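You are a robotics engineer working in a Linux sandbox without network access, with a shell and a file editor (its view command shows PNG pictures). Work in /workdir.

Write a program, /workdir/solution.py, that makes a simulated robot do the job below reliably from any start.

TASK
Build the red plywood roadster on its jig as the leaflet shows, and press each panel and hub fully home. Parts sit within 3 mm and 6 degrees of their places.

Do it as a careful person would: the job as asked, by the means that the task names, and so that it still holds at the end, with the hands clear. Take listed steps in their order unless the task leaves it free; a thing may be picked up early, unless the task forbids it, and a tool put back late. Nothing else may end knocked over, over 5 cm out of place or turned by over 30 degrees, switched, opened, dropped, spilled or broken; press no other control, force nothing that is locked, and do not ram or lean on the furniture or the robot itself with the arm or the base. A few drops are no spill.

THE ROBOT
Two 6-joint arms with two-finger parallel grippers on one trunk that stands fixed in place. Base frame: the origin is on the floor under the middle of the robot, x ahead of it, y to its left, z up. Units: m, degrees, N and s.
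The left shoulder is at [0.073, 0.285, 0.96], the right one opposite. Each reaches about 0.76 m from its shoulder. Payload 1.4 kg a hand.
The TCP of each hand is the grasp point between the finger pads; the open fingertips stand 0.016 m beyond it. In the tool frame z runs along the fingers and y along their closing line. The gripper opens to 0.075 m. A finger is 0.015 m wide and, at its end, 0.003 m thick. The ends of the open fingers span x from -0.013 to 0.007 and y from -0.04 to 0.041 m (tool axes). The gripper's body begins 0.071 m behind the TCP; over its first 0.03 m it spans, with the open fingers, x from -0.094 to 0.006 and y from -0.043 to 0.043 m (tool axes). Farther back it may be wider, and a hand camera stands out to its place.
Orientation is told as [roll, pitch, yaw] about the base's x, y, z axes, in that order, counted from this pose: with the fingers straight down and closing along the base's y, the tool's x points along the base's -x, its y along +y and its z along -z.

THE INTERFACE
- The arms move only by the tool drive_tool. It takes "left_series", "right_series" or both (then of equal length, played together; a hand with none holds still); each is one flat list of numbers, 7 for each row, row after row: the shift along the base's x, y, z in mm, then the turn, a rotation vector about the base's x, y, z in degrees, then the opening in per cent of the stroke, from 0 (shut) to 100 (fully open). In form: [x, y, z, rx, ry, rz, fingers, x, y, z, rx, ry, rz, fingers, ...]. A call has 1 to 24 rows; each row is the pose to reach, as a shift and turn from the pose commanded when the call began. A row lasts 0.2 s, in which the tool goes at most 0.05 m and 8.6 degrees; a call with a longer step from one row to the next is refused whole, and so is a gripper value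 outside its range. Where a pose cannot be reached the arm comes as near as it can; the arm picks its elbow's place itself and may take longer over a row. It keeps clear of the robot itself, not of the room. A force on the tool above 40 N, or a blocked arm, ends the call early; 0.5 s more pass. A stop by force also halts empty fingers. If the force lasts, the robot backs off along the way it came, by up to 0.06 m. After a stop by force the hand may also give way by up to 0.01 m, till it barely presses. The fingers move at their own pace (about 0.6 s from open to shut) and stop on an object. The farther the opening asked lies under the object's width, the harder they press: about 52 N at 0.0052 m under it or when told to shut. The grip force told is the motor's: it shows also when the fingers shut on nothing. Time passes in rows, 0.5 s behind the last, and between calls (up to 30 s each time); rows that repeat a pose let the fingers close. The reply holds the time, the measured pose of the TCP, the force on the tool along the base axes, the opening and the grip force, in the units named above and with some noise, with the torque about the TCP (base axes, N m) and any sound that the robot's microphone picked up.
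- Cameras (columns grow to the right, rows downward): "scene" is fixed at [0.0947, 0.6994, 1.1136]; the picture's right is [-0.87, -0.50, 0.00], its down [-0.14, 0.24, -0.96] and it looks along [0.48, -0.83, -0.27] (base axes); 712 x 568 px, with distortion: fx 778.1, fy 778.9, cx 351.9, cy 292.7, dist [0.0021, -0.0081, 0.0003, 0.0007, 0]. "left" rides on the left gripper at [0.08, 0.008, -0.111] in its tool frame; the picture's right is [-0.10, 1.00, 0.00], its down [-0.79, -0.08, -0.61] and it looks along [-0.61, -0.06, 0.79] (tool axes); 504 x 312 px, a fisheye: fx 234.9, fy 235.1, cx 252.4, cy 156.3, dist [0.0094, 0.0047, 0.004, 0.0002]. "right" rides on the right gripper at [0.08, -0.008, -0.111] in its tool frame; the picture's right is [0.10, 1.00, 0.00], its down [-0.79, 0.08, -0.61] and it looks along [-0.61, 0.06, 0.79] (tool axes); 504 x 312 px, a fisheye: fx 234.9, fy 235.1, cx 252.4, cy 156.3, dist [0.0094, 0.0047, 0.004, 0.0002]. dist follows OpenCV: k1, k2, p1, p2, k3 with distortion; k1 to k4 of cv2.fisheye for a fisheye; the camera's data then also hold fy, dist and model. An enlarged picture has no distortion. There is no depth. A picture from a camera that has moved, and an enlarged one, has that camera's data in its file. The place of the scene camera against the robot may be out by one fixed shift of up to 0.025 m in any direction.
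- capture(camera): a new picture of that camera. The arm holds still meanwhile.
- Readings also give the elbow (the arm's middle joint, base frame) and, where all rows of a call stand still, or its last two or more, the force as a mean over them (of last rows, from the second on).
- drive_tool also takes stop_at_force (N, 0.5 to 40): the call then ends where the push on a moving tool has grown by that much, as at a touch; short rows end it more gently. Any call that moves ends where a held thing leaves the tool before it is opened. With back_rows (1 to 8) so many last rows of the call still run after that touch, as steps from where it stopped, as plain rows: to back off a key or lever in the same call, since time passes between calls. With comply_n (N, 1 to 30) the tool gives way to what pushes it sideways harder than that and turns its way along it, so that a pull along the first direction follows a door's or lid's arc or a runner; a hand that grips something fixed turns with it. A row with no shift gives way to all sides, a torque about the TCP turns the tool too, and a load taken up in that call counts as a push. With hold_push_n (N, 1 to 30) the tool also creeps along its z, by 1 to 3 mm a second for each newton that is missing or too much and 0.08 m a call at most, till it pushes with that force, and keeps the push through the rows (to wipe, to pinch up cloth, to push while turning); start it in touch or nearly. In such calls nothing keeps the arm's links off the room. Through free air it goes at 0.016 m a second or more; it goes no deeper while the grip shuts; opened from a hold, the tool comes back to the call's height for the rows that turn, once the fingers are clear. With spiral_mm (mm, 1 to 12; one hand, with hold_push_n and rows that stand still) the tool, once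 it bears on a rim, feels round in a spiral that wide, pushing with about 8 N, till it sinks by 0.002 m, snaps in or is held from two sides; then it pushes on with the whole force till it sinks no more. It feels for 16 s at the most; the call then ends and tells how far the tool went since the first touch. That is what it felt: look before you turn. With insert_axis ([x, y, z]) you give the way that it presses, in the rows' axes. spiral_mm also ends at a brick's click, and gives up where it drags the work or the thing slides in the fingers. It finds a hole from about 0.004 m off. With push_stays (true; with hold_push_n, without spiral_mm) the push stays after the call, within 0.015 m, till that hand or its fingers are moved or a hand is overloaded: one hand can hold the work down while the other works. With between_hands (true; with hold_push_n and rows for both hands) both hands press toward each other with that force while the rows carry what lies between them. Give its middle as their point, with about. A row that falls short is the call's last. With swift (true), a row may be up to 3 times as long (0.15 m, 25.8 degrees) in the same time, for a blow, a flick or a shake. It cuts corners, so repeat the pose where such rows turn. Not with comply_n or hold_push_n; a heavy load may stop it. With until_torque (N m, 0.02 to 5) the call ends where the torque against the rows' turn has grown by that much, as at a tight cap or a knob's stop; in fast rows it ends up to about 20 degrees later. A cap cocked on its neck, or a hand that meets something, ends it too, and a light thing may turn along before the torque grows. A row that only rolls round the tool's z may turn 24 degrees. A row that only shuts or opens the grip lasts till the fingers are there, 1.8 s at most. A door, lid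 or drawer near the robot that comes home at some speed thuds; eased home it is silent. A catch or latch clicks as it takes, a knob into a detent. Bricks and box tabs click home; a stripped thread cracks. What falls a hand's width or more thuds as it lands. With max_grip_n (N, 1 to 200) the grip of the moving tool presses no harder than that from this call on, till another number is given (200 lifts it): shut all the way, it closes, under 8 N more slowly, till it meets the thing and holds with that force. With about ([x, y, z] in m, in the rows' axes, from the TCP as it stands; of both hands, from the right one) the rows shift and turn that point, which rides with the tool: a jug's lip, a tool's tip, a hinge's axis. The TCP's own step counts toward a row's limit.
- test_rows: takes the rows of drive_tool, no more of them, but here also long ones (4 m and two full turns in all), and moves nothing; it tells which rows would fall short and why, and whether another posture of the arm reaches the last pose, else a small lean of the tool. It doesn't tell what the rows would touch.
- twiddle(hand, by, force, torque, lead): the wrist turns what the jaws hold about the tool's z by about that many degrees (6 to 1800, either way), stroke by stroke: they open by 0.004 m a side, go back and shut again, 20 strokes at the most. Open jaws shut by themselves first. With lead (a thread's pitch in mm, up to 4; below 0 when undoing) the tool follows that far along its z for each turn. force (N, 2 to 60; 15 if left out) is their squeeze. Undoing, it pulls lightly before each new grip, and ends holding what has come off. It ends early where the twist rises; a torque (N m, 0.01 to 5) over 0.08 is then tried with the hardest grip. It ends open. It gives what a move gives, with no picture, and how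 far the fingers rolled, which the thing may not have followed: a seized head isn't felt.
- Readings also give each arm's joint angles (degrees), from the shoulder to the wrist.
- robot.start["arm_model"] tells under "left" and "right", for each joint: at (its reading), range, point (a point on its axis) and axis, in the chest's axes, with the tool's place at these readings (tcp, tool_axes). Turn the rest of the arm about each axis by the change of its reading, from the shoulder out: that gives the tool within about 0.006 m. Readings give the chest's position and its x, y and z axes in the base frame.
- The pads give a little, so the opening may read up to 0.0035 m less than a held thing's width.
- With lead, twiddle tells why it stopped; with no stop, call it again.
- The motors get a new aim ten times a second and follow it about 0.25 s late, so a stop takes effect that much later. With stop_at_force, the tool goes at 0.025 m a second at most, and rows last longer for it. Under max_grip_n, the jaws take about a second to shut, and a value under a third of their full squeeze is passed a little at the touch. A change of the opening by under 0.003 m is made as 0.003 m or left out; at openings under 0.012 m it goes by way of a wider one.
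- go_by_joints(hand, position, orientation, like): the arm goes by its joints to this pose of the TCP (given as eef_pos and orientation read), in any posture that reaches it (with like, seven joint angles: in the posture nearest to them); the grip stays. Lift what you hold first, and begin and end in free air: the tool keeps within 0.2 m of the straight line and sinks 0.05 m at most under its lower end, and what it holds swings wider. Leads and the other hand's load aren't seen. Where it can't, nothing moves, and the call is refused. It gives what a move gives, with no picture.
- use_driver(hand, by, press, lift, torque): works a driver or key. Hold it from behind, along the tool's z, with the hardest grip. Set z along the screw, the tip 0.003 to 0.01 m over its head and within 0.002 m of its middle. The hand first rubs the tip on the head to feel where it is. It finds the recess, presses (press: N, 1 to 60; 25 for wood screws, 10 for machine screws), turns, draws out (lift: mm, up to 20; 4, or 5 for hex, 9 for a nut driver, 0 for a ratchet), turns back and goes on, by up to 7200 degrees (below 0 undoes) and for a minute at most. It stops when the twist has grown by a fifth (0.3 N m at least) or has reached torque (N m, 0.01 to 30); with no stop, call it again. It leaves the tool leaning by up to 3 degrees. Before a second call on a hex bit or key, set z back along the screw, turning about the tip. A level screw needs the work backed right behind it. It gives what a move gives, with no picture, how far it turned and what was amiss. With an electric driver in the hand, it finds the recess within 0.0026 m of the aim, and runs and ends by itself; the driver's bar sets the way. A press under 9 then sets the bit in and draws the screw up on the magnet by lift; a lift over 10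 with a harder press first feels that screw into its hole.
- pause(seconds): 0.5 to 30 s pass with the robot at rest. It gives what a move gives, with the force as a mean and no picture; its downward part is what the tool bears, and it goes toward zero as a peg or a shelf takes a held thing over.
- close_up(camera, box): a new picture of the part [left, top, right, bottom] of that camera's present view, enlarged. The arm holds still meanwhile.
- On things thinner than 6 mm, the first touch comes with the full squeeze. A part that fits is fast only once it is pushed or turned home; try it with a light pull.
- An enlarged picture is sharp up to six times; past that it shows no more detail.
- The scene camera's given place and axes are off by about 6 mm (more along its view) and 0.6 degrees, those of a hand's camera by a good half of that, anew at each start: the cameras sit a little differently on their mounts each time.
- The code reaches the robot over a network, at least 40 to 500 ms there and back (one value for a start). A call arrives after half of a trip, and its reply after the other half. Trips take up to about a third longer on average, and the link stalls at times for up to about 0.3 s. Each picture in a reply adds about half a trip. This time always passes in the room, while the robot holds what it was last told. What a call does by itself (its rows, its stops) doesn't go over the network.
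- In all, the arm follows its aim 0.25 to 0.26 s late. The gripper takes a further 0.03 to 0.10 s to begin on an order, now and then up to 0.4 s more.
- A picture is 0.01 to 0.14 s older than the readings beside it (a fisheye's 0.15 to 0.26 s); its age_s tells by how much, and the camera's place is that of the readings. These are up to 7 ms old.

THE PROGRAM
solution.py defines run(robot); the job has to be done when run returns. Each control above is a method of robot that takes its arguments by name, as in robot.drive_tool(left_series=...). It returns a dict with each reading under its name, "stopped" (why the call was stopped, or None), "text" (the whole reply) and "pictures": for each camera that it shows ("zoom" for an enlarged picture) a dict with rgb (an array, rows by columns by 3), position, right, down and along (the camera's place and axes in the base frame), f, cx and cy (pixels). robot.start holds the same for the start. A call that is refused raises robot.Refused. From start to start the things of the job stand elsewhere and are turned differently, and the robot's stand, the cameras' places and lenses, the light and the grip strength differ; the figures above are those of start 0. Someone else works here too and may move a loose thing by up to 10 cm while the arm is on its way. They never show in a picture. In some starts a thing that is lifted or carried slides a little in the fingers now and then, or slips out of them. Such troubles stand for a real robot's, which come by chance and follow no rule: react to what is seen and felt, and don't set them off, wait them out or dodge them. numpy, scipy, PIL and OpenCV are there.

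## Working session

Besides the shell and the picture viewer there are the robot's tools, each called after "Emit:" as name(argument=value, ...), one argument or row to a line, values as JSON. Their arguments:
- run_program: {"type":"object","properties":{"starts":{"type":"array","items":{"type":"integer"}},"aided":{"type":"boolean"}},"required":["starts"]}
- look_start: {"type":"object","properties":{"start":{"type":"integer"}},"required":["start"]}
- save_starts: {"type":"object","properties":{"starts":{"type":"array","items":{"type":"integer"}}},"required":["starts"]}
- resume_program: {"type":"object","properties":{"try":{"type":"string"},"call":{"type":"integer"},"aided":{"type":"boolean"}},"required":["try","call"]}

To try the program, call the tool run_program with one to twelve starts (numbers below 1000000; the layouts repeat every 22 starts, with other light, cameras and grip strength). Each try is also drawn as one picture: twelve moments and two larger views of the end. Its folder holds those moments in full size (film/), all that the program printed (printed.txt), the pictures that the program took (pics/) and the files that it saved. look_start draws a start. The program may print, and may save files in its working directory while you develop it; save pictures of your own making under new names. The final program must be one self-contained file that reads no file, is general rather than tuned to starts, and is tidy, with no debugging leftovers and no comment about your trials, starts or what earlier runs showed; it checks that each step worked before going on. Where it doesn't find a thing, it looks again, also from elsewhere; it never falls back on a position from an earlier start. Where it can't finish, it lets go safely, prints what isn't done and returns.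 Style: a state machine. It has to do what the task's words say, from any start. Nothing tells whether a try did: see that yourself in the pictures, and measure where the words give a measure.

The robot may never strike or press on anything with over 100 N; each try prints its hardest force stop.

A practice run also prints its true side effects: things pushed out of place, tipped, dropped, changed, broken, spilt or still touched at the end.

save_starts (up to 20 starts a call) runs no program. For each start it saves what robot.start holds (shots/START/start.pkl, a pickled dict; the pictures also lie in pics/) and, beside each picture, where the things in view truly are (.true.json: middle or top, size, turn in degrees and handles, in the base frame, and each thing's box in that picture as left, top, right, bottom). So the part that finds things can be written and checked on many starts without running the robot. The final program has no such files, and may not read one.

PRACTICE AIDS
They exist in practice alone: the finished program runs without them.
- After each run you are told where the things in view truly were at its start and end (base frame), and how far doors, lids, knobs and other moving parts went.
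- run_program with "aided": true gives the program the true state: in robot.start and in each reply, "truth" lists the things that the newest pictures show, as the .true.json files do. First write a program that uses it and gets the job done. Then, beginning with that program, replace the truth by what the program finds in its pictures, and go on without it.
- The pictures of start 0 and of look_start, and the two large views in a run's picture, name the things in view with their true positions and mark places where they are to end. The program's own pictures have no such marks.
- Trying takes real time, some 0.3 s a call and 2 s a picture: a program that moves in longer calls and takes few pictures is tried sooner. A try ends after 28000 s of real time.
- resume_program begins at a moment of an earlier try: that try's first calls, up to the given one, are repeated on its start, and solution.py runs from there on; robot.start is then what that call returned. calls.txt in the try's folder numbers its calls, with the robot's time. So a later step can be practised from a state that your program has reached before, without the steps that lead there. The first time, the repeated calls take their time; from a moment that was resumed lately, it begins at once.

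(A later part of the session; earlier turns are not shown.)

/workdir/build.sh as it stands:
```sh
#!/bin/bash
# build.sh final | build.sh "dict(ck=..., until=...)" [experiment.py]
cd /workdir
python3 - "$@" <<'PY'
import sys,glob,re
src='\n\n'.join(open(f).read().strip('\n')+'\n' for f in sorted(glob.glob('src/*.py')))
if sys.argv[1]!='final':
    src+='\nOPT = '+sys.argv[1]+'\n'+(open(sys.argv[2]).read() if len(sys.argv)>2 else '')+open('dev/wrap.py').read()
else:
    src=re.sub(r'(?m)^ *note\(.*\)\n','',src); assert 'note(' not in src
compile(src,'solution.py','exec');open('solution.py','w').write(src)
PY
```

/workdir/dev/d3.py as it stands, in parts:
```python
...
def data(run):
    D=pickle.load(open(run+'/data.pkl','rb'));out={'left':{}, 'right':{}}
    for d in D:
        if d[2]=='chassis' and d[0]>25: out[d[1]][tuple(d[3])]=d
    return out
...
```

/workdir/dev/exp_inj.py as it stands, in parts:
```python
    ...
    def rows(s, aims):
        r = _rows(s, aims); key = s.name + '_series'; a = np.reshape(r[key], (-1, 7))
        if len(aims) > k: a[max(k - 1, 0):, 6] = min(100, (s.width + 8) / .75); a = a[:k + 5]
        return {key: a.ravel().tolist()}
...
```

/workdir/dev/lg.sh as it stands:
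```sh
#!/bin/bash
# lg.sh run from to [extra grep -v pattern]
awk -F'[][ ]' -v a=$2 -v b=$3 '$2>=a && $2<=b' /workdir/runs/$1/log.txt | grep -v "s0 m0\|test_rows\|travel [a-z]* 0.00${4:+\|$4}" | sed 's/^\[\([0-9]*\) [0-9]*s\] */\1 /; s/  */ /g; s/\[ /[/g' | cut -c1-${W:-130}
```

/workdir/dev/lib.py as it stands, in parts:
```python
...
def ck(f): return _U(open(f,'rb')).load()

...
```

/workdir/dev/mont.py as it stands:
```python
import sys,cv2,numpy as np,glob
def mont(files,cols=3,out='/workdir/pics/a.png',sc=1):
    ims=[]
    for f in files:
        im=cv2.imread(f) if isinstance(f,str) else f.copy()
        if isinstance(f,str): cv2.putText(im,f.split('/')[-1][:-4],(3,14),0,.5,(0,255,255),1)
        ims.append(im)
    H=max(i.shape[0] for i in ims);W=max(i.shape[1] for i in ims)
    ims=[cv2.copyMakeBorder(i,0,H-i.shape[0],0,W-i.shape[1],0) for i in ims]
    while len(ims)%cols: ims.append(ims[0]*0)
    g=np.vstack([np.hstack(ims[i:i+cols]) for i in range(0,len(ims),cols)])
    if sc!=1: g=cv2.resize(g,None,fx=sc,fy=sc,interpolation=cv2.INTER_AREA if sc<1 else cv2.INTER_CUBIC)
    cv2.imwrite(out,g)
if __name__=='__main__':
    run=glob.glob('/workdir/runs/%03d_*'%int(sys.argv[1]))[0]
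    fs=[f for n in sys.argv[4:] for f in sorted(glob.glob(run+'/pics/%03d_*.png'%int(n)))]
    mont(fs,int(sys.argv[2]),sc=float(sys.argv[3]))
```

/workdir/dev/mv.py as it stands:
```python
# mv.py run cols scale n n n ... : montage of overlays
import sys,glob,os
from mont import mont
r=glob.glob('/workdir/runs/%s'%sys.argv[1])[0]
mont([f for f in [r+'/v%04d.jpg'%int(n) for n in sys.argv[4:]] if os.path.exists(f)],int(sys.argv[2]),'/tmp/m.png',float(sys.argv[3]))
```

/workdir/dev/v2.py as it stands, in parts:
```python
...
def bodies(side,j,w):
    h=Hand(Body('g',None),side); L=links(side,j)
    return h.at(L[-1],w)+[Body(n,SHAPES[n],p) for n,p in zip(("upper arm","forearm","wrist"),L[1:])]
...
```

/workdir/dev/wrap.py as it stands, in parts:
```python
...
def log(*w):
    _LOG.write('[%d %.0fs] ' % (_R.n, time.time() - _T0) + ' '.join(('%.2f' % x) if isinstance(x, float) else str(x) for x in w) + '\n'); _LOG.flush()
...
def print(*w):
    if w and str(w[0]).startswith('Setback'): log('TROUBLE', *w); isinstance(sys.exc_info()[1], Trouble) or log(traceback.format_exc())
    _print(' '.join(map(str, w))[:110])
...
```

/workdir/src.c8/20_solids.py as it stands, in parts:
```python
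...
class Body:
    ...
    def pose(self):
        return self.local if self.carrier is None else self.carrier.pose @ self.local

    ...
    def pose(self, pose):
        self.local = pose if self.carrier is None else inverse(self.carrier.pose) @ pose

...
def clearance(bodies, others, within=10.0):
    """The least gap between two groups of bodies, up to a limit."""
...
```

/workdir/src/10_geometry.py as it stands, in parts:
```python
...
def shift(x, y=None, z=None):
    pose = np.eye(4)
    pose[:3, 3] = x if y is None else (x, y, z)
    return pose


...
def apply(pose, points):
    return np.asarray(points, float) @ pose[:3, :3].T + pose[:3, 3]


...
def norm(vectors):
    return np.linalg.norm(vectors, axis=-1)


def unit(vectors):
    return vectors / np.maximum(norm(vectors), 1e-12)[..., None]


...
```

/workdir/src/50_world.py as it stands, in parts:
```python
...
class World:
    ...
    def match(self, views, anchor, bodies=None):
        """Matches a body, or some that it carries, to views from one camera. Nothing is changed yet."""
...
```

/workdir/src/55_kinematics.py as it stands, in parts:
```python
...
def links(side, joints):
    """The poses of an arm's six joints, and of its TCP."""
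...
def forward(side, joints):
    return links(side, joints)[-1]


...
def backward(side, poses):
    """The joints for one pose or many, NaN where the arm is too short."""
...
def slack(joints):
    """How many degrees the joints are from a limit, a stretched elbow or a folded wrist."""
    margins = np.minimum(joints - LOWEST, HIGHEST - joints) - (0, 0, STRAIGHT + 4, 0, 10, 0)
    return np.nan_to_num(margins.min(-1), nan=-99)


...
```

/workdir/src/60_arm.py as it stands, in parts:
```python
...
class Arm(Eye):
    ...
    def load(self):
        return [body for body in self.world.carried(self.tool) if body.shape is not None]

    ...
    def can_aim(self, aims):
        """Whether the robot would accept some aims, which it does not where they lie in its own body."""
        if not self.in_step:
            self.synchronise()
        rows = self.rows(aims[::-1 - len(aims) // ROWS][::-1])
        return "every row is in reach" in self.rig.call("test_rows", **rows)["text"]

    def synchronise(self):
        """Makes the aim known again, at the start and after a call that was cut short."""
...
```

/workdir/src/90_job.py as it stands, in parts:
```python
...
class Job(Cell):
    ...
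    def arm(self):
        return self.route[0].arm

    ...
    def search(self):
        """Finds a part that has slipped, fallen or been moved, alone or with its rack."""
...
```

View /workdir/runs/046_start153/film.png

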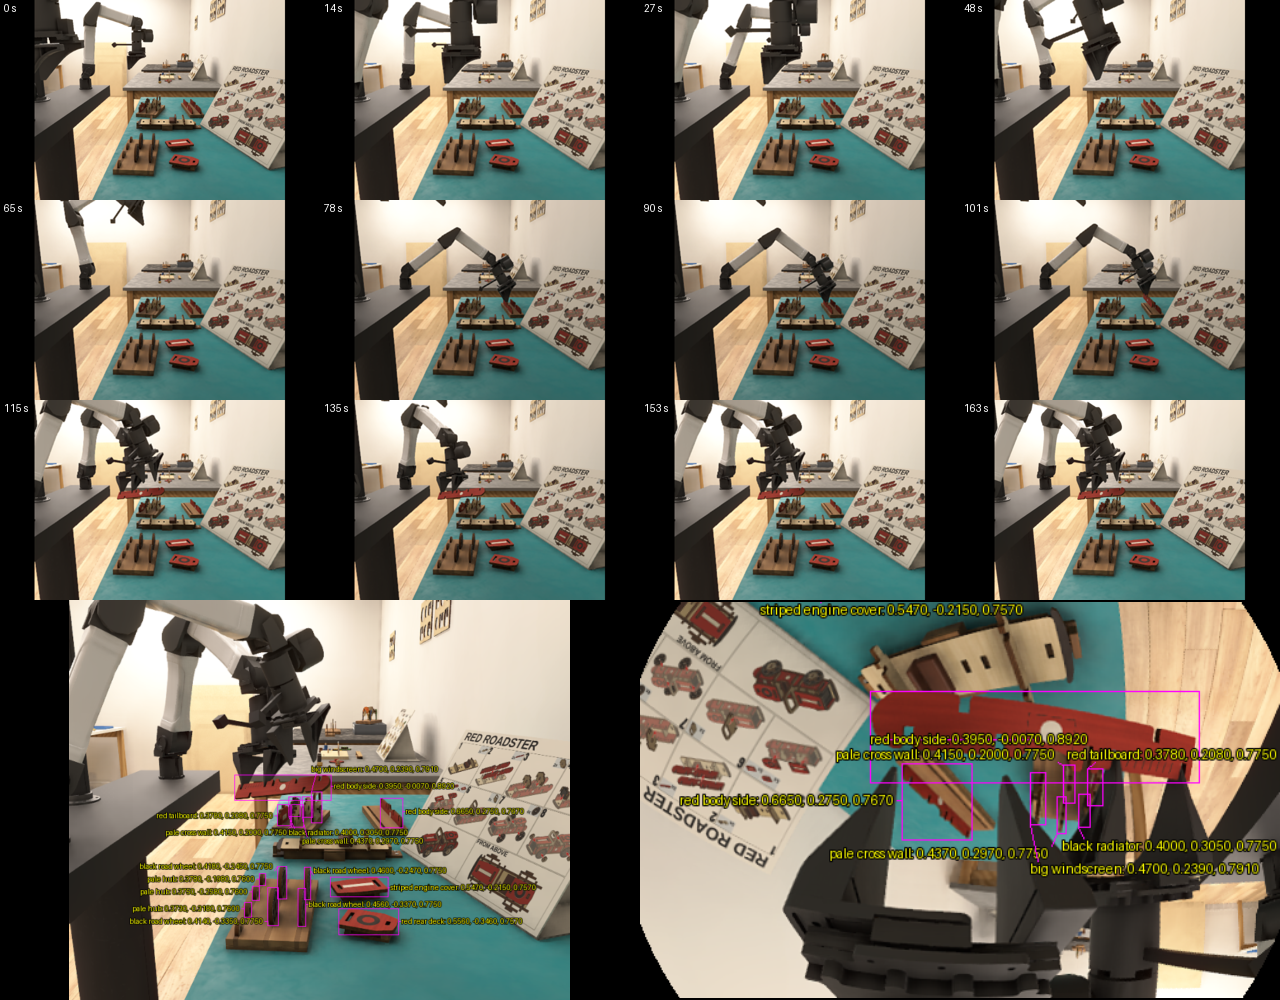

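```bash
cd /workdir/dev; cat > v5.py <<'EOF'
from lib import *
import glob,re
out=[]
for run in sorted(glob.glob('../runs/04[1-6]_start*')):
    try: D=[d for d in pickle.load(open(run+'/data.pkl','rb')) if d[2]=='send']
    except Exception: continue
    st=[(int(m[1]),m[2],m[3]) for m in (re.match(r'\[(\d+) \d+s\] STATE (\w+) (.*) t=',l) for l in open(run+'/log.txt')) if m]
    for (n,s,name),(n2,s2,_) in zip(st,st[1:]):
        if s=='hand_over':
            J={}; C=[]
            for d in D:
                if d[0]<=n2:
                    J[d[1]]=d[5]
                    if d[0]>n and len(J)==2: C.append((norm(links(1,J['left'])[4,:3,3]-links(-1,J['right'])[4,:3,3]),J['left'],J['right'],name))
            if C: out.append(min(C,key=lambda c:c[0])[1:])
pickle.dump(out,open('meets.pkl','wb')); print(len(out))
EOF
python3 v5.py; cat > exp_meet.py <<'EOF'
import re as _re
def experiment(job):
    l, r = job.rig.arms; out = []
    for a in (l, r): a.synchronise()
    rng = np.random.default_rng(0); M = pickle.load(open('/workdir/dev/meets.pkl', 'rb'))
    for jl, jr, name in M * 3:
        jl, jr = jl + rng.normal(0, 3, 6), jr + rng.normal(0, 3, 6)
        Tl, Tr = forward(1, jl), forward(-1, jr)
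        way = unit(unit(links(1, jl)[4, :3, 3] - links(-1, jr)[4, :3, 3]) + rng.normal(0, .3, 3))
        R = backward(-1, np.array([shift(way * d) @ Tr for d in np.arange(-40, 66, 6)]))
        R = R[:int(np.argmin(np.r_[slack(R) > 0, False]))]
        if len(R) < 8 or slack(jl) < 0: continue
        R = np.vstack([np.linspace(r.aim, R[0], 7)[1:-1], R]); Lj = np.vstack([np.linspace(l.aim, jl, 6)[1:], np.tile(jl, (len(R) - 5, 1))])
        l.opening, r.opening = rng.uniform(0, 75, 2)
        try: t = _R.r.test_rows(**l.rows(Lj), **r.rows(R))['text']
        except Exception as e: t = 'ERR ' + str(e)
        out.append((Lj, R, l.opening, r.opening, t))
    pickle.dump(out, open('meet.pkl', 'wb')); print(len(out))
EOF
cd ..; ./build.sh "dict()" dev/exp_meet.py
```

```text
200
```

Emit:
run_program(
  starts=[153],
)

```text
start 153: the program ran to its end; ended at 124 s after 602 calls; force stops 0; side effects: none; picture: runs/047_start153/film.png
truly, at the start (base frame, m): black road wheel middle [0.418, -0.245, 0.775], turned -93.0 degrees; black road wheel middle [0.414, -0.335, 0.775], turned -93.0 degrees; black road wheel middle [0.46, -0.247, 0.775], turned -93.0 degrees; black road wheel middle [0.456, -0.337, 0.775], turned -93.0 degrees; red body side middle [0.623, 0.27, 0.767], turned -174.0 degrees; red body side middle [0.665, 0.275, 0.767], turned -174.0 degrees; black radiator middle [0.4, 0.305, 0.775], turned -103.0 degrees; red tailboard middle [0.378, 0.208, 0.775], turned -103.0 degrees; pale cross wall middle [0.437, 0.297, 0.775], turned -103.0 degrees; pale cross wall middle [0.415, 0.2, 0.775], turned -103.0 degrees; big windscreen middle [0.47, 0.239, 0.791], turned -103.0 degrees; striped engine cover middle [0.547, -0.215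, 0.757], turned -75.0 degrees; red rear deck middle [0.556, -0.346, 0.757], turned -110.0 degrees; pale hub middle [0.378, -0.198, 0.76], turned 87.0 degrees; pale hub middle [0.375, -0.258, 0.76], turned 87.0 degrees; pale hub middle [0.373, -0.318, 0.76], turned 87.0 degrees
truly, at the end (base frame, m): black road wheel middle [0.418, -0.245, 0.775], turned -93.0 degrees; black road wheel middle [0.414, -0.335, 0.775], turned -93.0 degrees; black road wheel middle [0.46, -0.247, 0.775], turned -93.0 degrees; black road wheel middle [0.456, -0.337, 0.775], turned -93.0 degrees; red body side middle [0.623, 0.27, 0.767], turned -174.0 degrees; red body side middle [0.665, 0.275, 0.767], turned -174.0 degrees; black radiator middle [0.4, 0.305, 0.775], turned -103.0 degrees; red tailboard middle [0.378, 0.208, 0.775], turned -103.0 degrees; pale cross wall middle [0.437, 0.297, 0.775], turned -103.0 degrees; pale cross wall middle [0.415, 0.2, 0.775], turned -103.0 degrees; big windscreen middle [0.47, 0.239, 0.791], turned -103.0 degrees; striped engine cover middle [0.547, -0.215, 0.757], turned -75.0 degrees; red rear deck middle [0.556, -0.346, 0.757], turned -110.0 degrees; pale hub middle [0.378, -0.198, 0.76], turned 87.0 degrees; pale hub middle [0.375, -0.258, 0.76], turned 87.0 degrees; pale hub middle [0.373, -0.318, 0.76], turned 87.0 degrees
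600
calls 2 real 108 sim 1.8
```

```bash
cd /workdir/dev; cat > v6.py <<'EOF'
from lib import *
import re,collections
M=pickle.load(open('../runs/047_start153/meet.pkl','rb'))
print(collections.Counter(re.sub(r'[\d.]+','#',re.sub(r'row [\d, ]+\(','row (',m[4]))[:90] for m in M).most_common(6))
S=[]
for L,R,wl,wr,t in M:
    m=re.search(r'row (\d+): the arm would meet the other',t)
    if 'every row' in t: S.append((L[-1],R[-1],None,wl,wr))
    elif m and int(m[1])>7: k=int(m[1])-1; S.append((L[k],R[k-1],R[k],wl,wr))
    elif m: S.append((L[int(m[1])-1],None,R[int(m[1])-1],wl,wr))
print(collections.Counter((a is None,b is None) for _,a,b,_,_ in S)); pickle.dump(S,open('meetS.pkl','wb'))
EOF
python3 v6.py
```

```text
[('every row is in reach', 492), ('right hand would fall short: row (row #: the arm would meet the other arm; short by # m an', 108)]
Counter({(False, True): 492, (False, False): 103, (True, False): 5})
```

```bash
cd /workdir/dev; cat > v7.py <<'EOF'
from lib import *
S=pickle.load(open('meetS.pkl','rb'))
def pts(side,j):
    L=links(side,j); P=L[:,:3,3]; T=L[-1]
    return dict(up=np.linspace(P[1],P[2],12),fore=np.linspace(P[2],P[3],20),j4=P[3:4],wr=np.linspace(P[3],P[4],6),j5=P[4:5],fl=apply(T,[(-44,0,-120)]),fl2=apply(T,[(-44,0,-80)]),tcp=T[None,:3,3],j5tcp=np.linspace(P[4],T[:3,3],12),j4tcp=np.linspace(P[3],T[:3,3],12))
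def tab(jl,jr):
    A,B=pts(1,jl),pts(-1,jr); o={}
    for a,p in A.items():
        for b,q in B.items():
            k='-'.join(sorted((a,b))); o[k]=min(o.get(k,999),norm(p[:,None]-q).min())
    return o
ok=[tab(l,a) for l,a,b,_,_ in S if a is not None]; bad=[tab(l,b) for l,a,b,_,_ in S if b is not None]
res=[]
for k in ok[0]:
    o=np.array([t[k] for t in ok]); b=np.array([t[k] for t in bad]); res.append((np.mean(b<o.min()+7),k,np.sort(o)[:3].round(),np.percentile(b,[0,10,50,90,100]).round()))
for r in sorted(res,key=lambda r:-r[0])[:8]: print(r)
EOF
python3 v7.py
```

```text
(np.float64(0.10185185185185185), 'wr-wr', array([126., 128., 129.]), array([122., 135., 181., 217., 255.]))
(np.float64(0.10185185185185185), 'j5-wr', array([126., 128., 129.]), array([122., 135., 182., 217., 255.]))
(np.float64(0.07407407407407407), 'j5-j5', array([128., 128., 129.]), array([122., 143., 186., 217., 280.]))
(np.float64(0.06481481481481481), 'fl-fl', array([93., 99., 99.]), array([ 88., 106., 145., 177., 242.]))
(np.float64(0.06481481481481481), 'fl2-fl2', array([55., 59., 59.]), array([ 50.,  72., 124., 162., 216.]))
(np.float64(0.05555555555555555), 'fl-wr', array([112., 114., 115.]), array([107., 123., 156., 186., 230.]))
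(np.float64(0.05555555555555555), 'fl-j5', array([112., 114., 116.]), array([107., 123., 157., 186., 245.]))
(np.float64(0.05555555555555555), 'fl-fl2', array([71., 76., 81.]), array([ 65.,  83., 126., 157., 213.]))
```

```bash
cd /workdir/dev; cat > v8.py <<'EOF'
from lib import *
from v2 import bodies
import collections
S=pickle.load(open('meetS.pkl','rb'))
def tab(jl,jr,wl,wr):
    A,B=bodies(1,jl,wl),bodies(-1,jr,wr); o={}
    for a in A:
        for b in B:
            k='-'.join(sorted((a.name.replace('thumb','finger'),b.name.replace('thumb','finger')))); o[k]=min(o.get(k,999),clearance([a],[b],60))
    return o
ok=[tab(l,a,x,y) for l,a,b,x,y in S if a is not None]; bad=[tab(l,b,x,y) for l,a,b,x,y in S if b is not None]
pickle.dump((ok,bad),open('meetT.pkl','wb'))
for k in ok[0]:
    o=np.array([t[k] for t in ok]); b=np.array([t[k] for t in bad])
    if min(o.min(),b.min())<59: print(k,np.percentile(o,[0,.5,2,10]).round(),np.percentile(b,[0,10,30,50,90]).round())
EOF
OMP_NUM_THREADS=1 python3 v8.py
```

```text
finger-finger [-8. -8. -8. -7.] [-8. -7. -4. 10. 35.]
finger-palm [-22. -20. -20. -19.] [-24. -20. -11.   8.  26.]
finger-mount [-10.  -6.  -5.   7.] [-6.  3. 23. 32. 60.]
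finger-forearm [ 8. 13. 21. 38.] [12. 28. 52. 60. 60.]
finger-wrist [-11.  -7.  -2.   5.] [-19.  -6.   2.   7.  33.]
palm-palm [-20. -20. -20.  -5.] [-20. -18.   3.  17.  43.]
mount-palm [-21. -20. -15.  11.] [-22.   3.  21.  41.  60.]
palm-upper arm [34. 60. 60. 60.] [38. 60. 60. 60. 60.]
forearm-palm [15. 19. 29. 44.] [13. 33. 45. 60. 60.]
palm-wrist [-20. -15.  -9.   5.] [-24.  -8.   1.   7.  39.]
mount-mount [-5.  1. 28. 56.] [-4. 47. 60. 60. 60.]
forearm-mount [-4. 11. 38. 60.] [-7. 51. 60. 60. 60.]
mount-wrist [-20. -18.  -8.  18.] [-24. -11.  38.  58.  60.]
forearm-upper arm [38. 60. 60. 60.] [60. 60. 60. 60. 60.]
upper arm-wrist [11. 56. 60. 60.] [10. 60. 60. 60. 60.]
forearm-forearm [23. 29. 38. 56.] [18. 37. 52. 60. 60.]
forearm-wrist [-13.  -1.   6.  28.] [-11.   9.  28.  36.  60.]
wrist-wrist [-18. -10.  -5.  15.] [-16.  -8.  13.  32.  56.]
```

```bash
cd /workdir/dev; cat > v9.py <<'EOF'
from lib import *
from scipy.optimize import minimize
S=pickle.load(open('meetS.pkl','rb')); ok,bad=pickle.load(open('meetT.pkl','rb'))
f=lambda t:min(v for k,v in t.items() if 'wrist' in k or 'arm' in k)
print('ok',np.percentile([f(t) for t in ok],[0,2,10,25,50]).round(),'bad',np.percentile([f(t) for t in bad],[0,10,50,75,90,95,100]).round())
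# which pair of points on links is at a constant distance at the boundary?
B=[(links(1,l),links(-1,b)) for l,a,b,_,_ in S if a is not None and b is not None]
O=[(links(1,l),links(-1,a)) for l,a,b,_,_ in S if a is not None]
LB,RB,LO,RO=[np.array(x) for x in (*zip(*B),*zip(*O))]
rng=np.random.default_rng(0); left=np.ones(len(B),bool)
def dist(L,R,i,p,j,q):
    a=lambda T,k,p,s:T[:,k,:3,:3]@(p*(1,s,1))+T[:,k,:3,3]
    return np.minimum(norm(a(L,i,p,1)-a(R,j,q,-1)),norm(a(L,j,q,1)-a(R,i,p,-1))) if SYM else np.minimum(norm(a(L,i,p,1)-a(R,j,q,1)),norm(a(L,j,q,1)-a(R,i,p,1)))
for it in range(5):
    best=(0,)
    for SYM in (0,1):
      for i,j in ((3,6),(4,6),(2,6),(3,3),(3,4),(4,4),(2,3),(6,6)):
        for t in range(6):
            x=np.r_[rng.normal(0,30,3)+((200,0,60) if i==2 else (-40,0,-80) if i==6 else 0),rng.normal(0,30,3)+((-40,0,-80) if j==6 else 0)]
            def sc(x):
                r=dist(LO,RO,i,x[:3],j,x[3:]).min(); return np.exp(-np.maximum(dist(LB,RB,i,x[:3],j,x[3:])[left]-r,0)/6).sum(),r
            s=sc(x)
            for k in range(250):
                y=x+rng.normal(0,15*.99**k,6); u=sc(y)
                if u[0]>s[0]: x,s=y,u
            if s[0]>best[0]: best=(s[0],s[1],SYM,i,j,x)
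    s,r,SYM,i,j,x=best; hit=dist(LB,RB,i,x[:3],j,x[3:])<r+5; print(round(s,1),round(r),SYM,i,j,x.round(),(hit&left).sum(),'of',left.sum()); left&=~hit
EOF
OMP_NUM_THREADS=1 timeout 500 python3 v9.py
```

```text
ok [-20. -15.  -5.   6.  28.] bad [-24. -17.  -2.   3.   7.   9.  19.]
26.4 80 0 3 6 [ 66.  -2.  73. -55.   2. -87.] 25 of 103
12.9 142 0 3 6 [  39.  -13.  -30.  -18.   30. -157.] 14 of 78
16.6 37 1 4 6 [ 16. -15.  67. -87.  35. -53.] 18 of 64
9.0 105 0 3 4 [ 58.  65.  77. -11.   8. -39.] 9 of 46
7.8 51 1 3 6 [  61.  -29.   21.   82.   45. -111.] 7 of 37
```

```bash
cd /workdir/dev; cat sim.py; grep -n "def clearance" -A22 ../src/20_solids.py
```

```text
# kinematic dry run of the whole job (no physics, no vision)
from fake import *
import lib, traceback
G=lib.__dict__
V=int(os.environ.get('V',0))
def rep(*w):
    s=' '.join(map(str,w))
    if V or (w[0]=='  travel' and (w[2]>4 or w[3]<1.5)) or w[0]=='== shove' or (w[0]=='==' and (w[2]>9 or len(w[3])>2)): print('   ',JOB.place.name if JOB.place else '',JOB.state,'|',s[:110])
G['note']=rep;Arm.synchronise=lambda s:None
def glide(s,path): setq(s,np.array(path[-1]))
def send(s,aims,**k): setq(s,np.array(aims[-1]))
def grip(s,o):
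    s.opening=o;s.width=o if o>0 else JOB._w-.6;s.hand.spread(s.width)
Arm.glide=glide;Arm.send=send;Arm.grip=grip;Arm.nudge=lambda s,st:setq(s,s.joints+st);Arm.relax=lambda s:None
Arm.bearing=lambda s,poses,force,body=None,smooth=False:list(s.path(poses,body))
def can(s,a): s.rig.snapped|=JOB.state=='press';return True
Arm.can_aim=can;Arm.view=Eye.view=lambda s,p=None:None
def rec(s,*a,**k): f=Fit(1,100);f.good=True;return f
Cell.find_spin=lambda *a: None
Cell.recognise=rec;Job.has_gone=lambda s,w:False
_take=Job.take
def take(s,hold,*a,**k): s._w=hold.grasp.width;_take(s,hold,*a,**k)
Job.take=take
def perturb(job,n):
    if not os.environ.get('PERT'): return
    r=np.random.default_rng(n+int(os.environ['PERT']))
    for a in job.rig.arms:
        a.linkage.offsets=r.normal(0,(.7,.7,.7,1.4,1.4,1.4));a.stand.local=shift(r.normal(0,(4,3,2)))@twist(np.r_[0,0,0,r.normal(0,.4,3)],SHOULDER*(1,a.side,1));setq(a,REST)
for n in map(int,sys.argv[1:]) if __name__=="__main__" else ():
    JOB=job=fakejob(n);perturb(job,n);job.state='choose';t=time.time();print('layout',n,job.car.pose[:2,3].round(),flush=True)
    try: job.run()
    except Exception: print(job.place.name,job.state,traceback.format_exc().splitlines()[-3:])
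    print('    %.0fs'%(time.time()-t),flush=True)
218:def clearance(bodies, others, within=10.0):
219-    """The least gap between two groups of bodies, up to a limit."""
220-    for other in others:
221-        near = [body for body in bodies
222-                if norm(body.middle - other.middle) < body.shape.radius + other.shape.radius + within]
223-        if near and within > 0:
224-            within = other.distance(np.vstack([body.probes for body in near]), within)
225-            within = min(body.distance(other.probes, within) for body in near) if other.name != "table" else within
226-    return within
227-
228-
229-def cast(bodies, origin, rays):
230-    """Depth, material, normal and body number of the first thing on each ray."""
231-    depth, colour = np.full(len(rays), np.inf), np.zeros(len(rays), np.uint8)
232-    normal, owner = np.zeros_like(rays), np.full(len(rays), -1)
233-    for number, body in enumerate(bodies):
234-        to = body.middle - origin
235-        near = np.flatnonzero(norm(np.cross(rays, to)) < body.shape.radius)
236-        for slab in body.shape.slabs if len(near) else ():
237-            pose = body.pose @ slab.pose
238-            hit, reach, material, facing = slab.hit(apply(inverse(pose), origin), rays[near] @ pose[:3, :3],
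239-                                                    depth[near])
240-            hit = near[hit]
```

```bash
cd /workdir; grep -n "TROUBLE" runs/046_start149/log.txt | head -3 | cut -c1-150; W=150 dev/lg.sh 046_start149 560 680 "see|travel|confirm" | head -50
```

```text
683:[554 713s] TROUBLE Setback in offer: the left arm stopped: stopped in row 14 (left hand): the held thing left the tool; the commanded pose is now 
794:[633 814s] TROUBLE Setback in hand_over: the fingers missed the windscreen
815:[657 842s] TROUBLE Setback in hand_over: the fingers missed the windscreen
571 see jig F q0.56 s112 m2 [-0.5 0.1 -2. 0.2 -0. -0.1]
571 see wheel rack F q0.85 s103 m3 [1.3 -0.3 0.7 -0.1 0.1 0.2]
571 see cover stand F q0.67 s19 m0 [1.4 -0.1 -0. -0. 0. 0.1]
571 see deck stand F q0.66 s18 m1 [-2.1 5.3 -0.2 0. 0. 0.6]
571 see panel rack F q0.99 s110 m2 [0.6 0.4 1.3 0.1 0. -0. ]
571 see side rack F q0.96 s98 m0 [-0.5 -0. 0. -0. -0. 0. ]
575 see jig F q0.59 s96 m1 [-1.4 -1.1 -2.4 -0.2 0.2 0. ]
575 see wheel rack F q0.81 s229 m1 [-0.6 -0.3 -0. 0.1 -0.1 -0.1]
575 see cover stand F q0.94 s28 m1 [-0.8 0. -0.1 0. 0. 0.3]
575 see deck stand F q0.94 s24 m7 [1.3 -5.3 0.4 -0.1 -0. -0.9]
575 see panel rack F q0.94 s20 m1 [-0.3 0.1 0.8 0.1 0. 0. ]
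575 see side rack F q0.88 s35 m4 [-0.6 0.2 -1.2 -0.1 0.2 -0. ]
578 see windscreen Z q0.05 s187 m9 BAD [0.3 7.4 0.4 -6.6 -3. 18.8]
578 see windscreen Z q0.14 s296 m8 BAD [-6.8 -1.4 -5.7 -4.4 -2.4 7.8]
578 see windscreen S q0.03 s515 m1 BAD [-1.2 3.5 -1.5 -1.4 -2.7 5. ]
578 confirm 0.07 998 [437.56 44.82 886.59] [0. -0.01 1. ]
582 see jig F q0.64 s139 m2 [-0.6 -0.9 -0.2 -0. -0. -0.1]
582 see wheel rack F q0.84 s102 m1 [0.4 -0.1 0.4 -0.1 -0. 0. ]
582 see cover stand F q0.72 s31 m0 [-0.1 0. -0. 0. 0. -0.2]
582 see deck stand F q0.65 s22 m0 [-0.1 0.1 -0.3 0. 0. 0.1]
582 see panel rack F q0.99 s106 m1 [0.4 -0.2 0.2 0. -0. -0. ]
582 see side rack F q0.96 s94 m0 [0.1 -0.1 -0. -0. -0. 0. ]
586 see jig F q0.67 s123 m1 [0.1 0.6 0.5 0.1 -0. 0. ]
586 see wheel rack F q0.78 s230 m1 [-0.2 -0.3 -0.1 0. -0.1 -0. ]
586 see cover stand F q0.93 s28 m0 [-0.1 -0.1 -0. -0. 0. 0. ]
586 see deck stand F q0.94 s25 m1 [0.2 -0.3 0.2 -0. -0. -0.4]
586 see panel rack F q0.96 s20 m0 [0. 0. 0.2 0. 0. 0. ]
586 see side rack F q0.87 s40 m4 [-0.4 0.2 -0.9 -0.1 0.1 0. ]
590 spot [479.59 48.78 814.58] 55
590 see windscreen Z q0.85 s420 m0 [-0.1 0.3 0.6 -1. -0.8 -0.2]
590 see windscreen Z q0.82 s358 m6 [0.4 -0.9 0. 0.2 -0.2 0.2]
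590 see windscreen S q0.85 s416 m2 [0.1 0.2 -0.2 0.1 -0. 0. ]
590 see windscreen Z q0.86 s407 m0 [-0. 0.1 0.1 -0. 0. -0. ]
590 see windscreen Z q0.82 s359 m1 [-0. -0.1 0.1 0. -0. 0. ]
590 see windscreen S q0.85 s415 m0 [0. -0. -0. 0. -0. -0.]
590 confirm 0.83 1181 [476.84 49.44 814.35] [0.9 -0.32 -0.3 ]
590 see windscreen Z q0.85 s420 m3 [-1. 2.4 1.8 -0.3 -3.5 3. ]
590 see windscreen Z q0.82 s358 m6 [0.2 -0.5 0.4 0.3 -0.2 0.2]
590 see windscreen S q0.85 s416 m1 [0.1 0.2 -0.2 0.1 -0. 0. ]
590 see windscreen Z q0.86 s408 m1 [-0.1 0.1 0.1 -0. 0. -0. ]
590 see windscreen Z q0.82 s357 m1 [-0. -0.1 0.1 0. -0. 0. ]
590 see windscreen S q0.85 s415 m0 [0. -0. -0. 0. -0. -0.]
590 confirm 0.83 1180 [477.98 47.8 814.32] [0.9 -0.32 -0.3 ]
590 see windscreen Z q0.86 s418 m2 [-0.4 -0.4 2.4 -0.5 6.1 6.1]
590 see windscreen Z q0.82 s356 m6 [0.3 -0.9 0.2 0.3 -0.2 0.2]
590 see windscreen S q0.85 s415 m2 [0.1 0.3 -0.3 0.1 -0. 0. ]
590 see windscreen Z q0.86 s410 m1 [-0.1 0. 0.1 -0. 0. -0. ]
590 see windscreen Z q0.82 s358 m1 [-0. -0.1 0.1 0. -0. 0. ]
590 see windscreen S q0.85 s415 m0 [0. -0. -0. 0. -0. -0.]
590 confirm 0.83 1183 [477.48 48.35 814.36] [0.9 -0.32 -0.3 ]
```

```bash
cd /workdir; cat dev/lg.sh; W=150 dev/lg.sh 046_start149 591 682 "zzzz" | grep -vE "see (jig|.* rack|.* stand)|travel|confirm" | head -64
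```

```text
#!/bin/bash
# lg.sh run from to [extra grep -v pattern]
awk -F'[][ ]' -v a=$2 -v b=$3 '$2>=a && $2<=b' /workdir/runs/$1/log.txt | grep -v "s0 m0\|test_rows\|travel [a-z]* 0.00${4:+\|$4}" | sed 's/^\[\([0-9]*\) [0-9]*s\] */\1 /; s/  */ /g; s/\[ /[/g' | cut -c1-${W:-130}
600 see windscreen F q0.80 s201 m1 [0.6 -0.5 -0.2 0.2 0.2 -0.1]
600 see windscreen S q0.83 s510 m0 [-0. -0. 0. 0. -0. 0.]
600 see windscreen Z q0.81 s507 m4 [-0.2 0.2 -0.5 0.2 0.3 0.1]
602 servo r [-2.3 -0.9 -1.3 -0.1 0.4 0.2] -> [0.5 1.5 0.1 0.5 -0.3 0.1] n 1
605 see windscreen S q0.84 s396 m0 [0. 0. -0. 0. -0. -0.]
605 see windscreen Z q0.81 s289 m0 [-0.3 0.4 0. 0. -0. -0. ]
606 servo r [-0.7 1.1 -1. 0.1 0.1 -0. ] -> [0.2 0.1 -0.7 -0. -0.1 -0.1] n 1
608 servo r [1. 1. 0.1 0.1 -0.3 -0.1] -> [0.5 0.6 -0.2 0. -0.1 -0.1] n 1
609 == width 55.90 57.00 [-0.35 -0.59 0.25 -0.02 0.07 0.09]
611 STATE carry windscreen t=745
613 see windscreen S q0.83 s408 m2 [0.2 -1.8 -0.6 -0.1 -0. -0.1]
613 see windscreen Z q0.83 s420 m2 [-0.6 0.4 0. 0. 0.1 0.1]
613 held off plan by [0.41 -0.49 -0.07 -0.03 -0.09 -0.04]
613 ['right', 'left', 'left'] 14.50
613 STATE hand_over windscreen t=745
619 see windscreen S q0.83 s469 m0 [0.1 0.7 -0.5 -0.3 0.1 -0.1]
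619 see windscreen Z q0.90 s199 m1 [0.1 -0.2 0.2 0.2 -0.1 -0.1]
625 see windscreen F q0.79 s112 m1 [-0.3 -1.1 -0.1 0. 0. -0.2]
625 see windscreen S q0.62 s466 m25 [0.3 0.1 0.3 -0. 0. -0. ]
625 see windscreen Z q0.77 s358 m4 [0.3 -0.3 0. -0.1 -0. -0.1]
626 servo l [-0.3 -0.6 -0.8 -0.1 0.1 0.1] -> [-0.3 -0.6 -0.8 -0.1 0.1 0.1] n 0
629 see windscreen S q0.81 s431 m3 [-0. -0.1 -0.1 0. 0. -0. ]
629 see windscreen Z q0.66 s199 m0 [-0.4 -0.1 -0.1 -0. -0.1 -0.1]
632 servo l [1.3 -3.5 -4.2 0. 0.1 -0. ] -> [-0. 0.5 -1. -0. 0.1 -0. ] n 3
633 == width 0.00 69 [-11.51 8.92 9.02 1.41 -0.56 2.81]
633 TROUBLE Setback in hand_over: the fingers missed the windscreen
633 STATE recover windscreen t=776
636 STATE carry windscreen t=784
638 see windscreen S q0.83 s453 m2 [1.5 -1.1 0.5 1. -0.1 -1.9]
638 see windscreen Z q0.88 s207 m4 [-0.5 0.5 -0.5 0.1 0. 0.3]
638 held off plan by [0.11 -0.05 0.03 1. -0.3 1.72]
638 ['right', 'left', 'left'] 14.48
638 STATE hand_over windscreen t=784
644 see windscreen S q0.83 s468 m0 [0.2 -0.3 0.1 0. 0. 0.1]
644 see windscreen Z q0.89 s200 m0 [-0.1 0.2 -0.2 0. -0. -0. ]
650 see windscreen F q0.82 s114 m2 [-0.4 -1.4 -0.8 -0.1 0. -0.2]
650 see windscreen S q0.82 s474 m9 [0. 0.1 -0.2 -0. 0. -0. ]
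650 see windscreen Z q0.81 s355 m2 [0.2 -0.4 -0.1 0. 0.1 -0.1]
651 servo l [0.8 2.4 -1.9 0.2 0.3 0.2] -> [0.8 2.4 -1.9 0.2 0.3 0.2] n 0
654 see windscreen S q0.66 s427 m20 [0.3 -0. 0.2 -0. -0. -0. ]
654 see windscreen Z q0.71 s241 m0 [0.3 -0.2 0. 0. -0.1 0. ]
656 servo l [1.6 -3.1 -2.7 -0. -0.3 0.1] -> [0.1 0.5 -0.1 -0.2 -0.1 -0.1] n 2
657 == width 0.00 69 [-13.18 8.68 10.26 2.23 0. 2.84]
657 TROUBLE Setback in hand_over: the fingers missed the windscreen
657 STATE recover windscreen t=811
660 STATE carry windscreen t=819
662 see windscreen S q0.84 s460 m1 [0.5 -0.7 -0.3 -0. 0.1 -0.3]
662 see windscreen Z q0.88 s222 m1 [-0.1 0.2 -0.2 0.1 0. 0.1]
662 held off plan by [-0.04 -0.05 0.02 0.22 -0.05 0.05]
662 ['right', 'left', 'left'] 14.44
662 STATE hand_over windscreen t=819
668 see windscreen S q0.84 s464 m0 [-0.2 -0.1 0.2 0.1 0.1 0.1]
668 see windscreen Z q0.89 s211 m0 [0.1 0.1 -0.1 -0. -0.1 -0.1]
674 see windscreen F q0.81 s117 m0 [0. -0.4 -0.4 0. 0. -0.1]
674 see windscreen S q0.82 s470 m2 [0.1 0.1 0. 0. 0. -0. ]
674 see windscreen Z q0.81 s358 m3 [0.3 -0.4 -0. 0. 0. -0.1]
676 servo l [-1. 1.3 -1.9 0.2 0.1 -0.3] -> [-0.1 -0.1 -1.2 -0.2 0.1 -0.1] n 1
679 see windscreen S q0.81 s425 m0 [-0. 0. 0. -0. 0. 0.]
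679 see windscreen Z q0.64 s246 m1 [-0.4 -0.4 -0.5 -0.1 -0.1 -0.1]
680 servo l [0.2 -2.2 -2.9 -0.1 0.1 0.3] -> [-0.2 -0.4 0.6 -0.6 -0.3 -0.1] n 1
681 == width 0.00 69 [-12.07 9.1 10.5 2.44 0.12 3.01]
681 TROUBLE Setback in hand_over: the fingers missed the windscreen
681 STATE recover windscreen t=847
```

```bash
cd /workdir/dev; python3 mv.py 046_start149 3 0.8 624 625 628 629 637 638; cat > w1.py <<'EOF'
from lib import *
job=ck('../runs/046_start149/ck0613.pkl')[1]
for h in job.route: print(h.arm.name,h.grasp.width,h.grasp.opening,'\n',h.grasp.pose[:3].round(2), apply(h.grasp.pose,(0,0,16)).round(1))
EOF
python3 w1.py; cd ..; grep -hE "== width" runs/04[1-6]_start*/log.txt | grep " 69 " | awk '{print $5}' | sort -n | tr '\n' ' '; W=150 dev/lg.sh 046_start149 535 556 "see" | grep -vE travel
```

```text
right 57.0 67.0 
 [[-0.34 -0.   -0.94 15.73]
 [-0.94  0.    0.34 -0.79]
 [ 0.    1.   -0.   23.43]] [ 0.7  4.7 23.4]
left 69 75.0 
 [[-0.97  0.    0.26 -2.01]
 [ 0.    1.    0.    0.  ]
 [-0.26  0.   -0.97 81.37]] [ 2.1  0.  65.9]
left 69 75.0 
 [[-0.97  0.    0.26 -2.01]
 [ 0.    1.    0.    0.  ]
 [-0.26  0.   -0.97 81.37]] [ 2.1  0.  65.9]
0.00 0.00 0.00 0.00 0.00 0.00 0.00 65.50 65.80 65.90 66.00 66.30 66.40 66.40 66.60 66.60 66.70 66.90 66.90 67.00 67.00 67.10 67.20 67.30 67.50 67.50 67.50 67.50 67.60 67.60 67.60 67.60 67.60 67.60 67.60 67.70 67.70 67.80 67.80 67.90 67.90 67.90 67.90 67.90 67.90 68.00 68.00 68.00 68.10 68.20 68.20 68.20 68.30 541 servo l [-1.3 -0.6 -1.8 -0. 0.4 -0.2] -> [-1.3 -0.6 -1.8 -0. 0.4 -0.2] n 0
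546 servo l [-0.1 -1. -4.3 -0.1 0.2 -0.4] -> [-0.1 0.1 -0.1 0.5 -0.2 -0. ] n 2
547 == width 67.00 69 [3.04 0.2 4.22 -0.18 -0.63 -0.05]
549 STATE carry windscreen t=653
551 held off plan by [0.96 0. 2.93 0.04 -1.27 0.15]
551 ['left', 'left'] 1.64
551 STATE offer windscreen t=653
554 !! drive_tool stopped in row 14 (left hand): the held thing left the tool; the commanded pose is now the measured one ['stopped in row 14 (left ha
554 TROUBLE Setback in offer: the left arm stopped: stopped in row 14 (left hand): the held thing left the tool; the commanded pose is now the measure
554 STATE recover windscreen t=658
554 STATE search windscreen t=658
```

View /tmp/m.png

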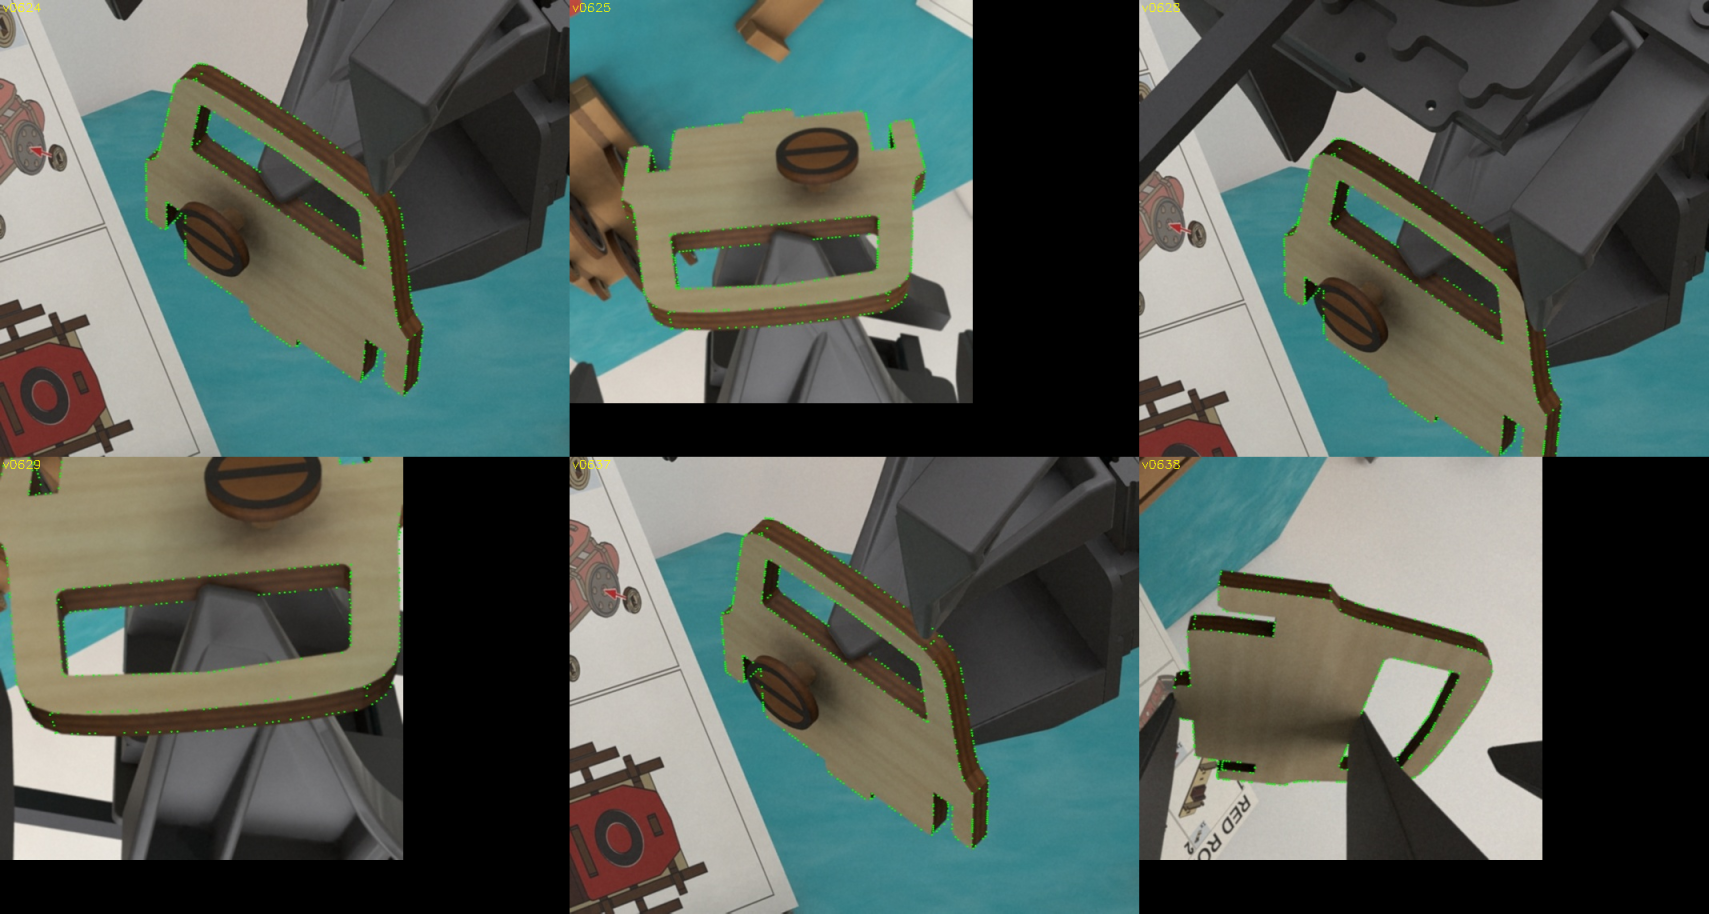

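```bash
cd /workdir/dev; cat > w2.py <<'EOF'
import glob,re
for f in sorted(glob.glob('../runs/04[1-6]_start*/log.txt')):
    st=name=None; o=[]
    for l in open(f):
        m=re.search(r'STATE (\w+) (.*) t=',l)
        if m: st,name=m[1],m[2]
        if name=='windscreen':
            m=re.search(r'== width ([\d.]+) ([\d.]+) \[(.*)\]',l)
            if m: v=[float(x) for x in m[3].split()]; o.append('%s w%.1f/%.0f d%.0f'%(st[:4],float(m[1]),float(m[2]),sum(x*x for x in v[:3])**.5))
            m=re.search(r'held off plan by \[(.*)\]',l)
            if m: o.append('z%.1f'%float(m[1].split()[2]))
            if 'TROUBLE' in l: o.append('T')
    if o: print(f[8:-8].replace('_start','_'),' '.join(o)[:150])
EOF
python3 w2.py | awk '{printf "%s%s", $0, (length($0)>40||++n%3==0)?"\n":"  |  "}'
```

```text
041_66 pick w67.6/69 d1 z-0.3  |  041_67 pick w66.0/69 d10 z4.8  |  041_68 pick w67.1/69 d1 z0.9
041_75 pick w66.7/69 d5 z2.0  |  041_78 pick w65.8/69 d9 z4.7  |  041_80 pick w65.5/69 d10 z5.9
041_84 pick w0.0/69 d1 T pick w67.0/69 d3 z2.3
041_85 pick w67.5/69 d0 z-0.4  |  042_100 pick w68.1/69 d0 z-0.4  |  042_101 pick w67.5/69 d4 z1.2
042_102 pick w68.2/69 d1 z1.1  |  042_103 pick w67.6/69 d1 z0.3  |  042_106 pick w68.3/69 d0 z-0.3
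042_108 pick w67.6/69 d1 z0.2  |  042_109 pick w67.7/69 d1 z0.1  |  042_89 pick w66.9/69 d5 z3.5
042_95 pick w68.0/69 d0 z-0.2  |  042_96 pick w67.6/69 d0 z-0.2  |  044_110 pick w67.8/69 d1 z-0.1
044_113 pick w5.1/6 d2 z-1.4  |  044_115 pick w68.0/69 d0 z-0.0  |  044_119 pick w67.6/69 d1 z0.8
044_123 pick w67.9/69 d2 z-0.0  |  044_126 pick w67.5/69 d0 z0.4  |  045_130 pick w65.9/69 d8 z5.0 T pick w5.4/7 d1 z1.8 hand w67.2/69 d1 z1.2 T z-9.2 hand w5.0/6 d1 z-0.4
045_131 pick w66.6/69 d6 z5.3 T pick w56.0/57 d0 z0.1 hand w67.9/69 d1 z-0.2 T T
045_132 pick w67.7/69 d1 z0.5 T pick w66.4/69 d6 z3.4
045_133 pick w66.9/69 d5 z3.4 T pick w66.6/69 d6 z4.2
045_135 pick w5.0/6 d1 z0.6 T pick w55.8/57 d0 z0.1 hand w68.2/69 d0 z-1.2
045_137 pick w68.2/69 d1 z-0.5 T pick w67.9/69 d1 z-0.2
045_140 pick w67.8/69 d1 z-0.4 T T T T T T T T
045_142 pick w67.6/69 d1 z0.6 T T T T T T T T
046_143 pick w67.9/69 d0 z-0.1
046_144 pick w67.3/69 d1 z0.9  |  046_145 pick w66.4/69 d7 z4.8  |  046_146 pick w67.5/69 d1 z0.8
046_147 pick w66.3/69 d7 z4.9  |  046_148 pick w67.9/69 d0 z-0.3  |  046_149 pick w67.0/69 d5 z2.9 T pick w55.9/57 d1 z-0.1 hand w0.0/69 d17 T z0.0 hand w0.0/69 d19 T z0.0 hand w0.0/69 d18 T z0.0 hand w0.0/69 d19 T z-0.0 hand w
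046_150 pick w67.9/69 d1 z2.4
046_151 pick w67.6/69 d1 z0.6  |  046_152 pick w68.0/69 d0 z-0.6  |  
```

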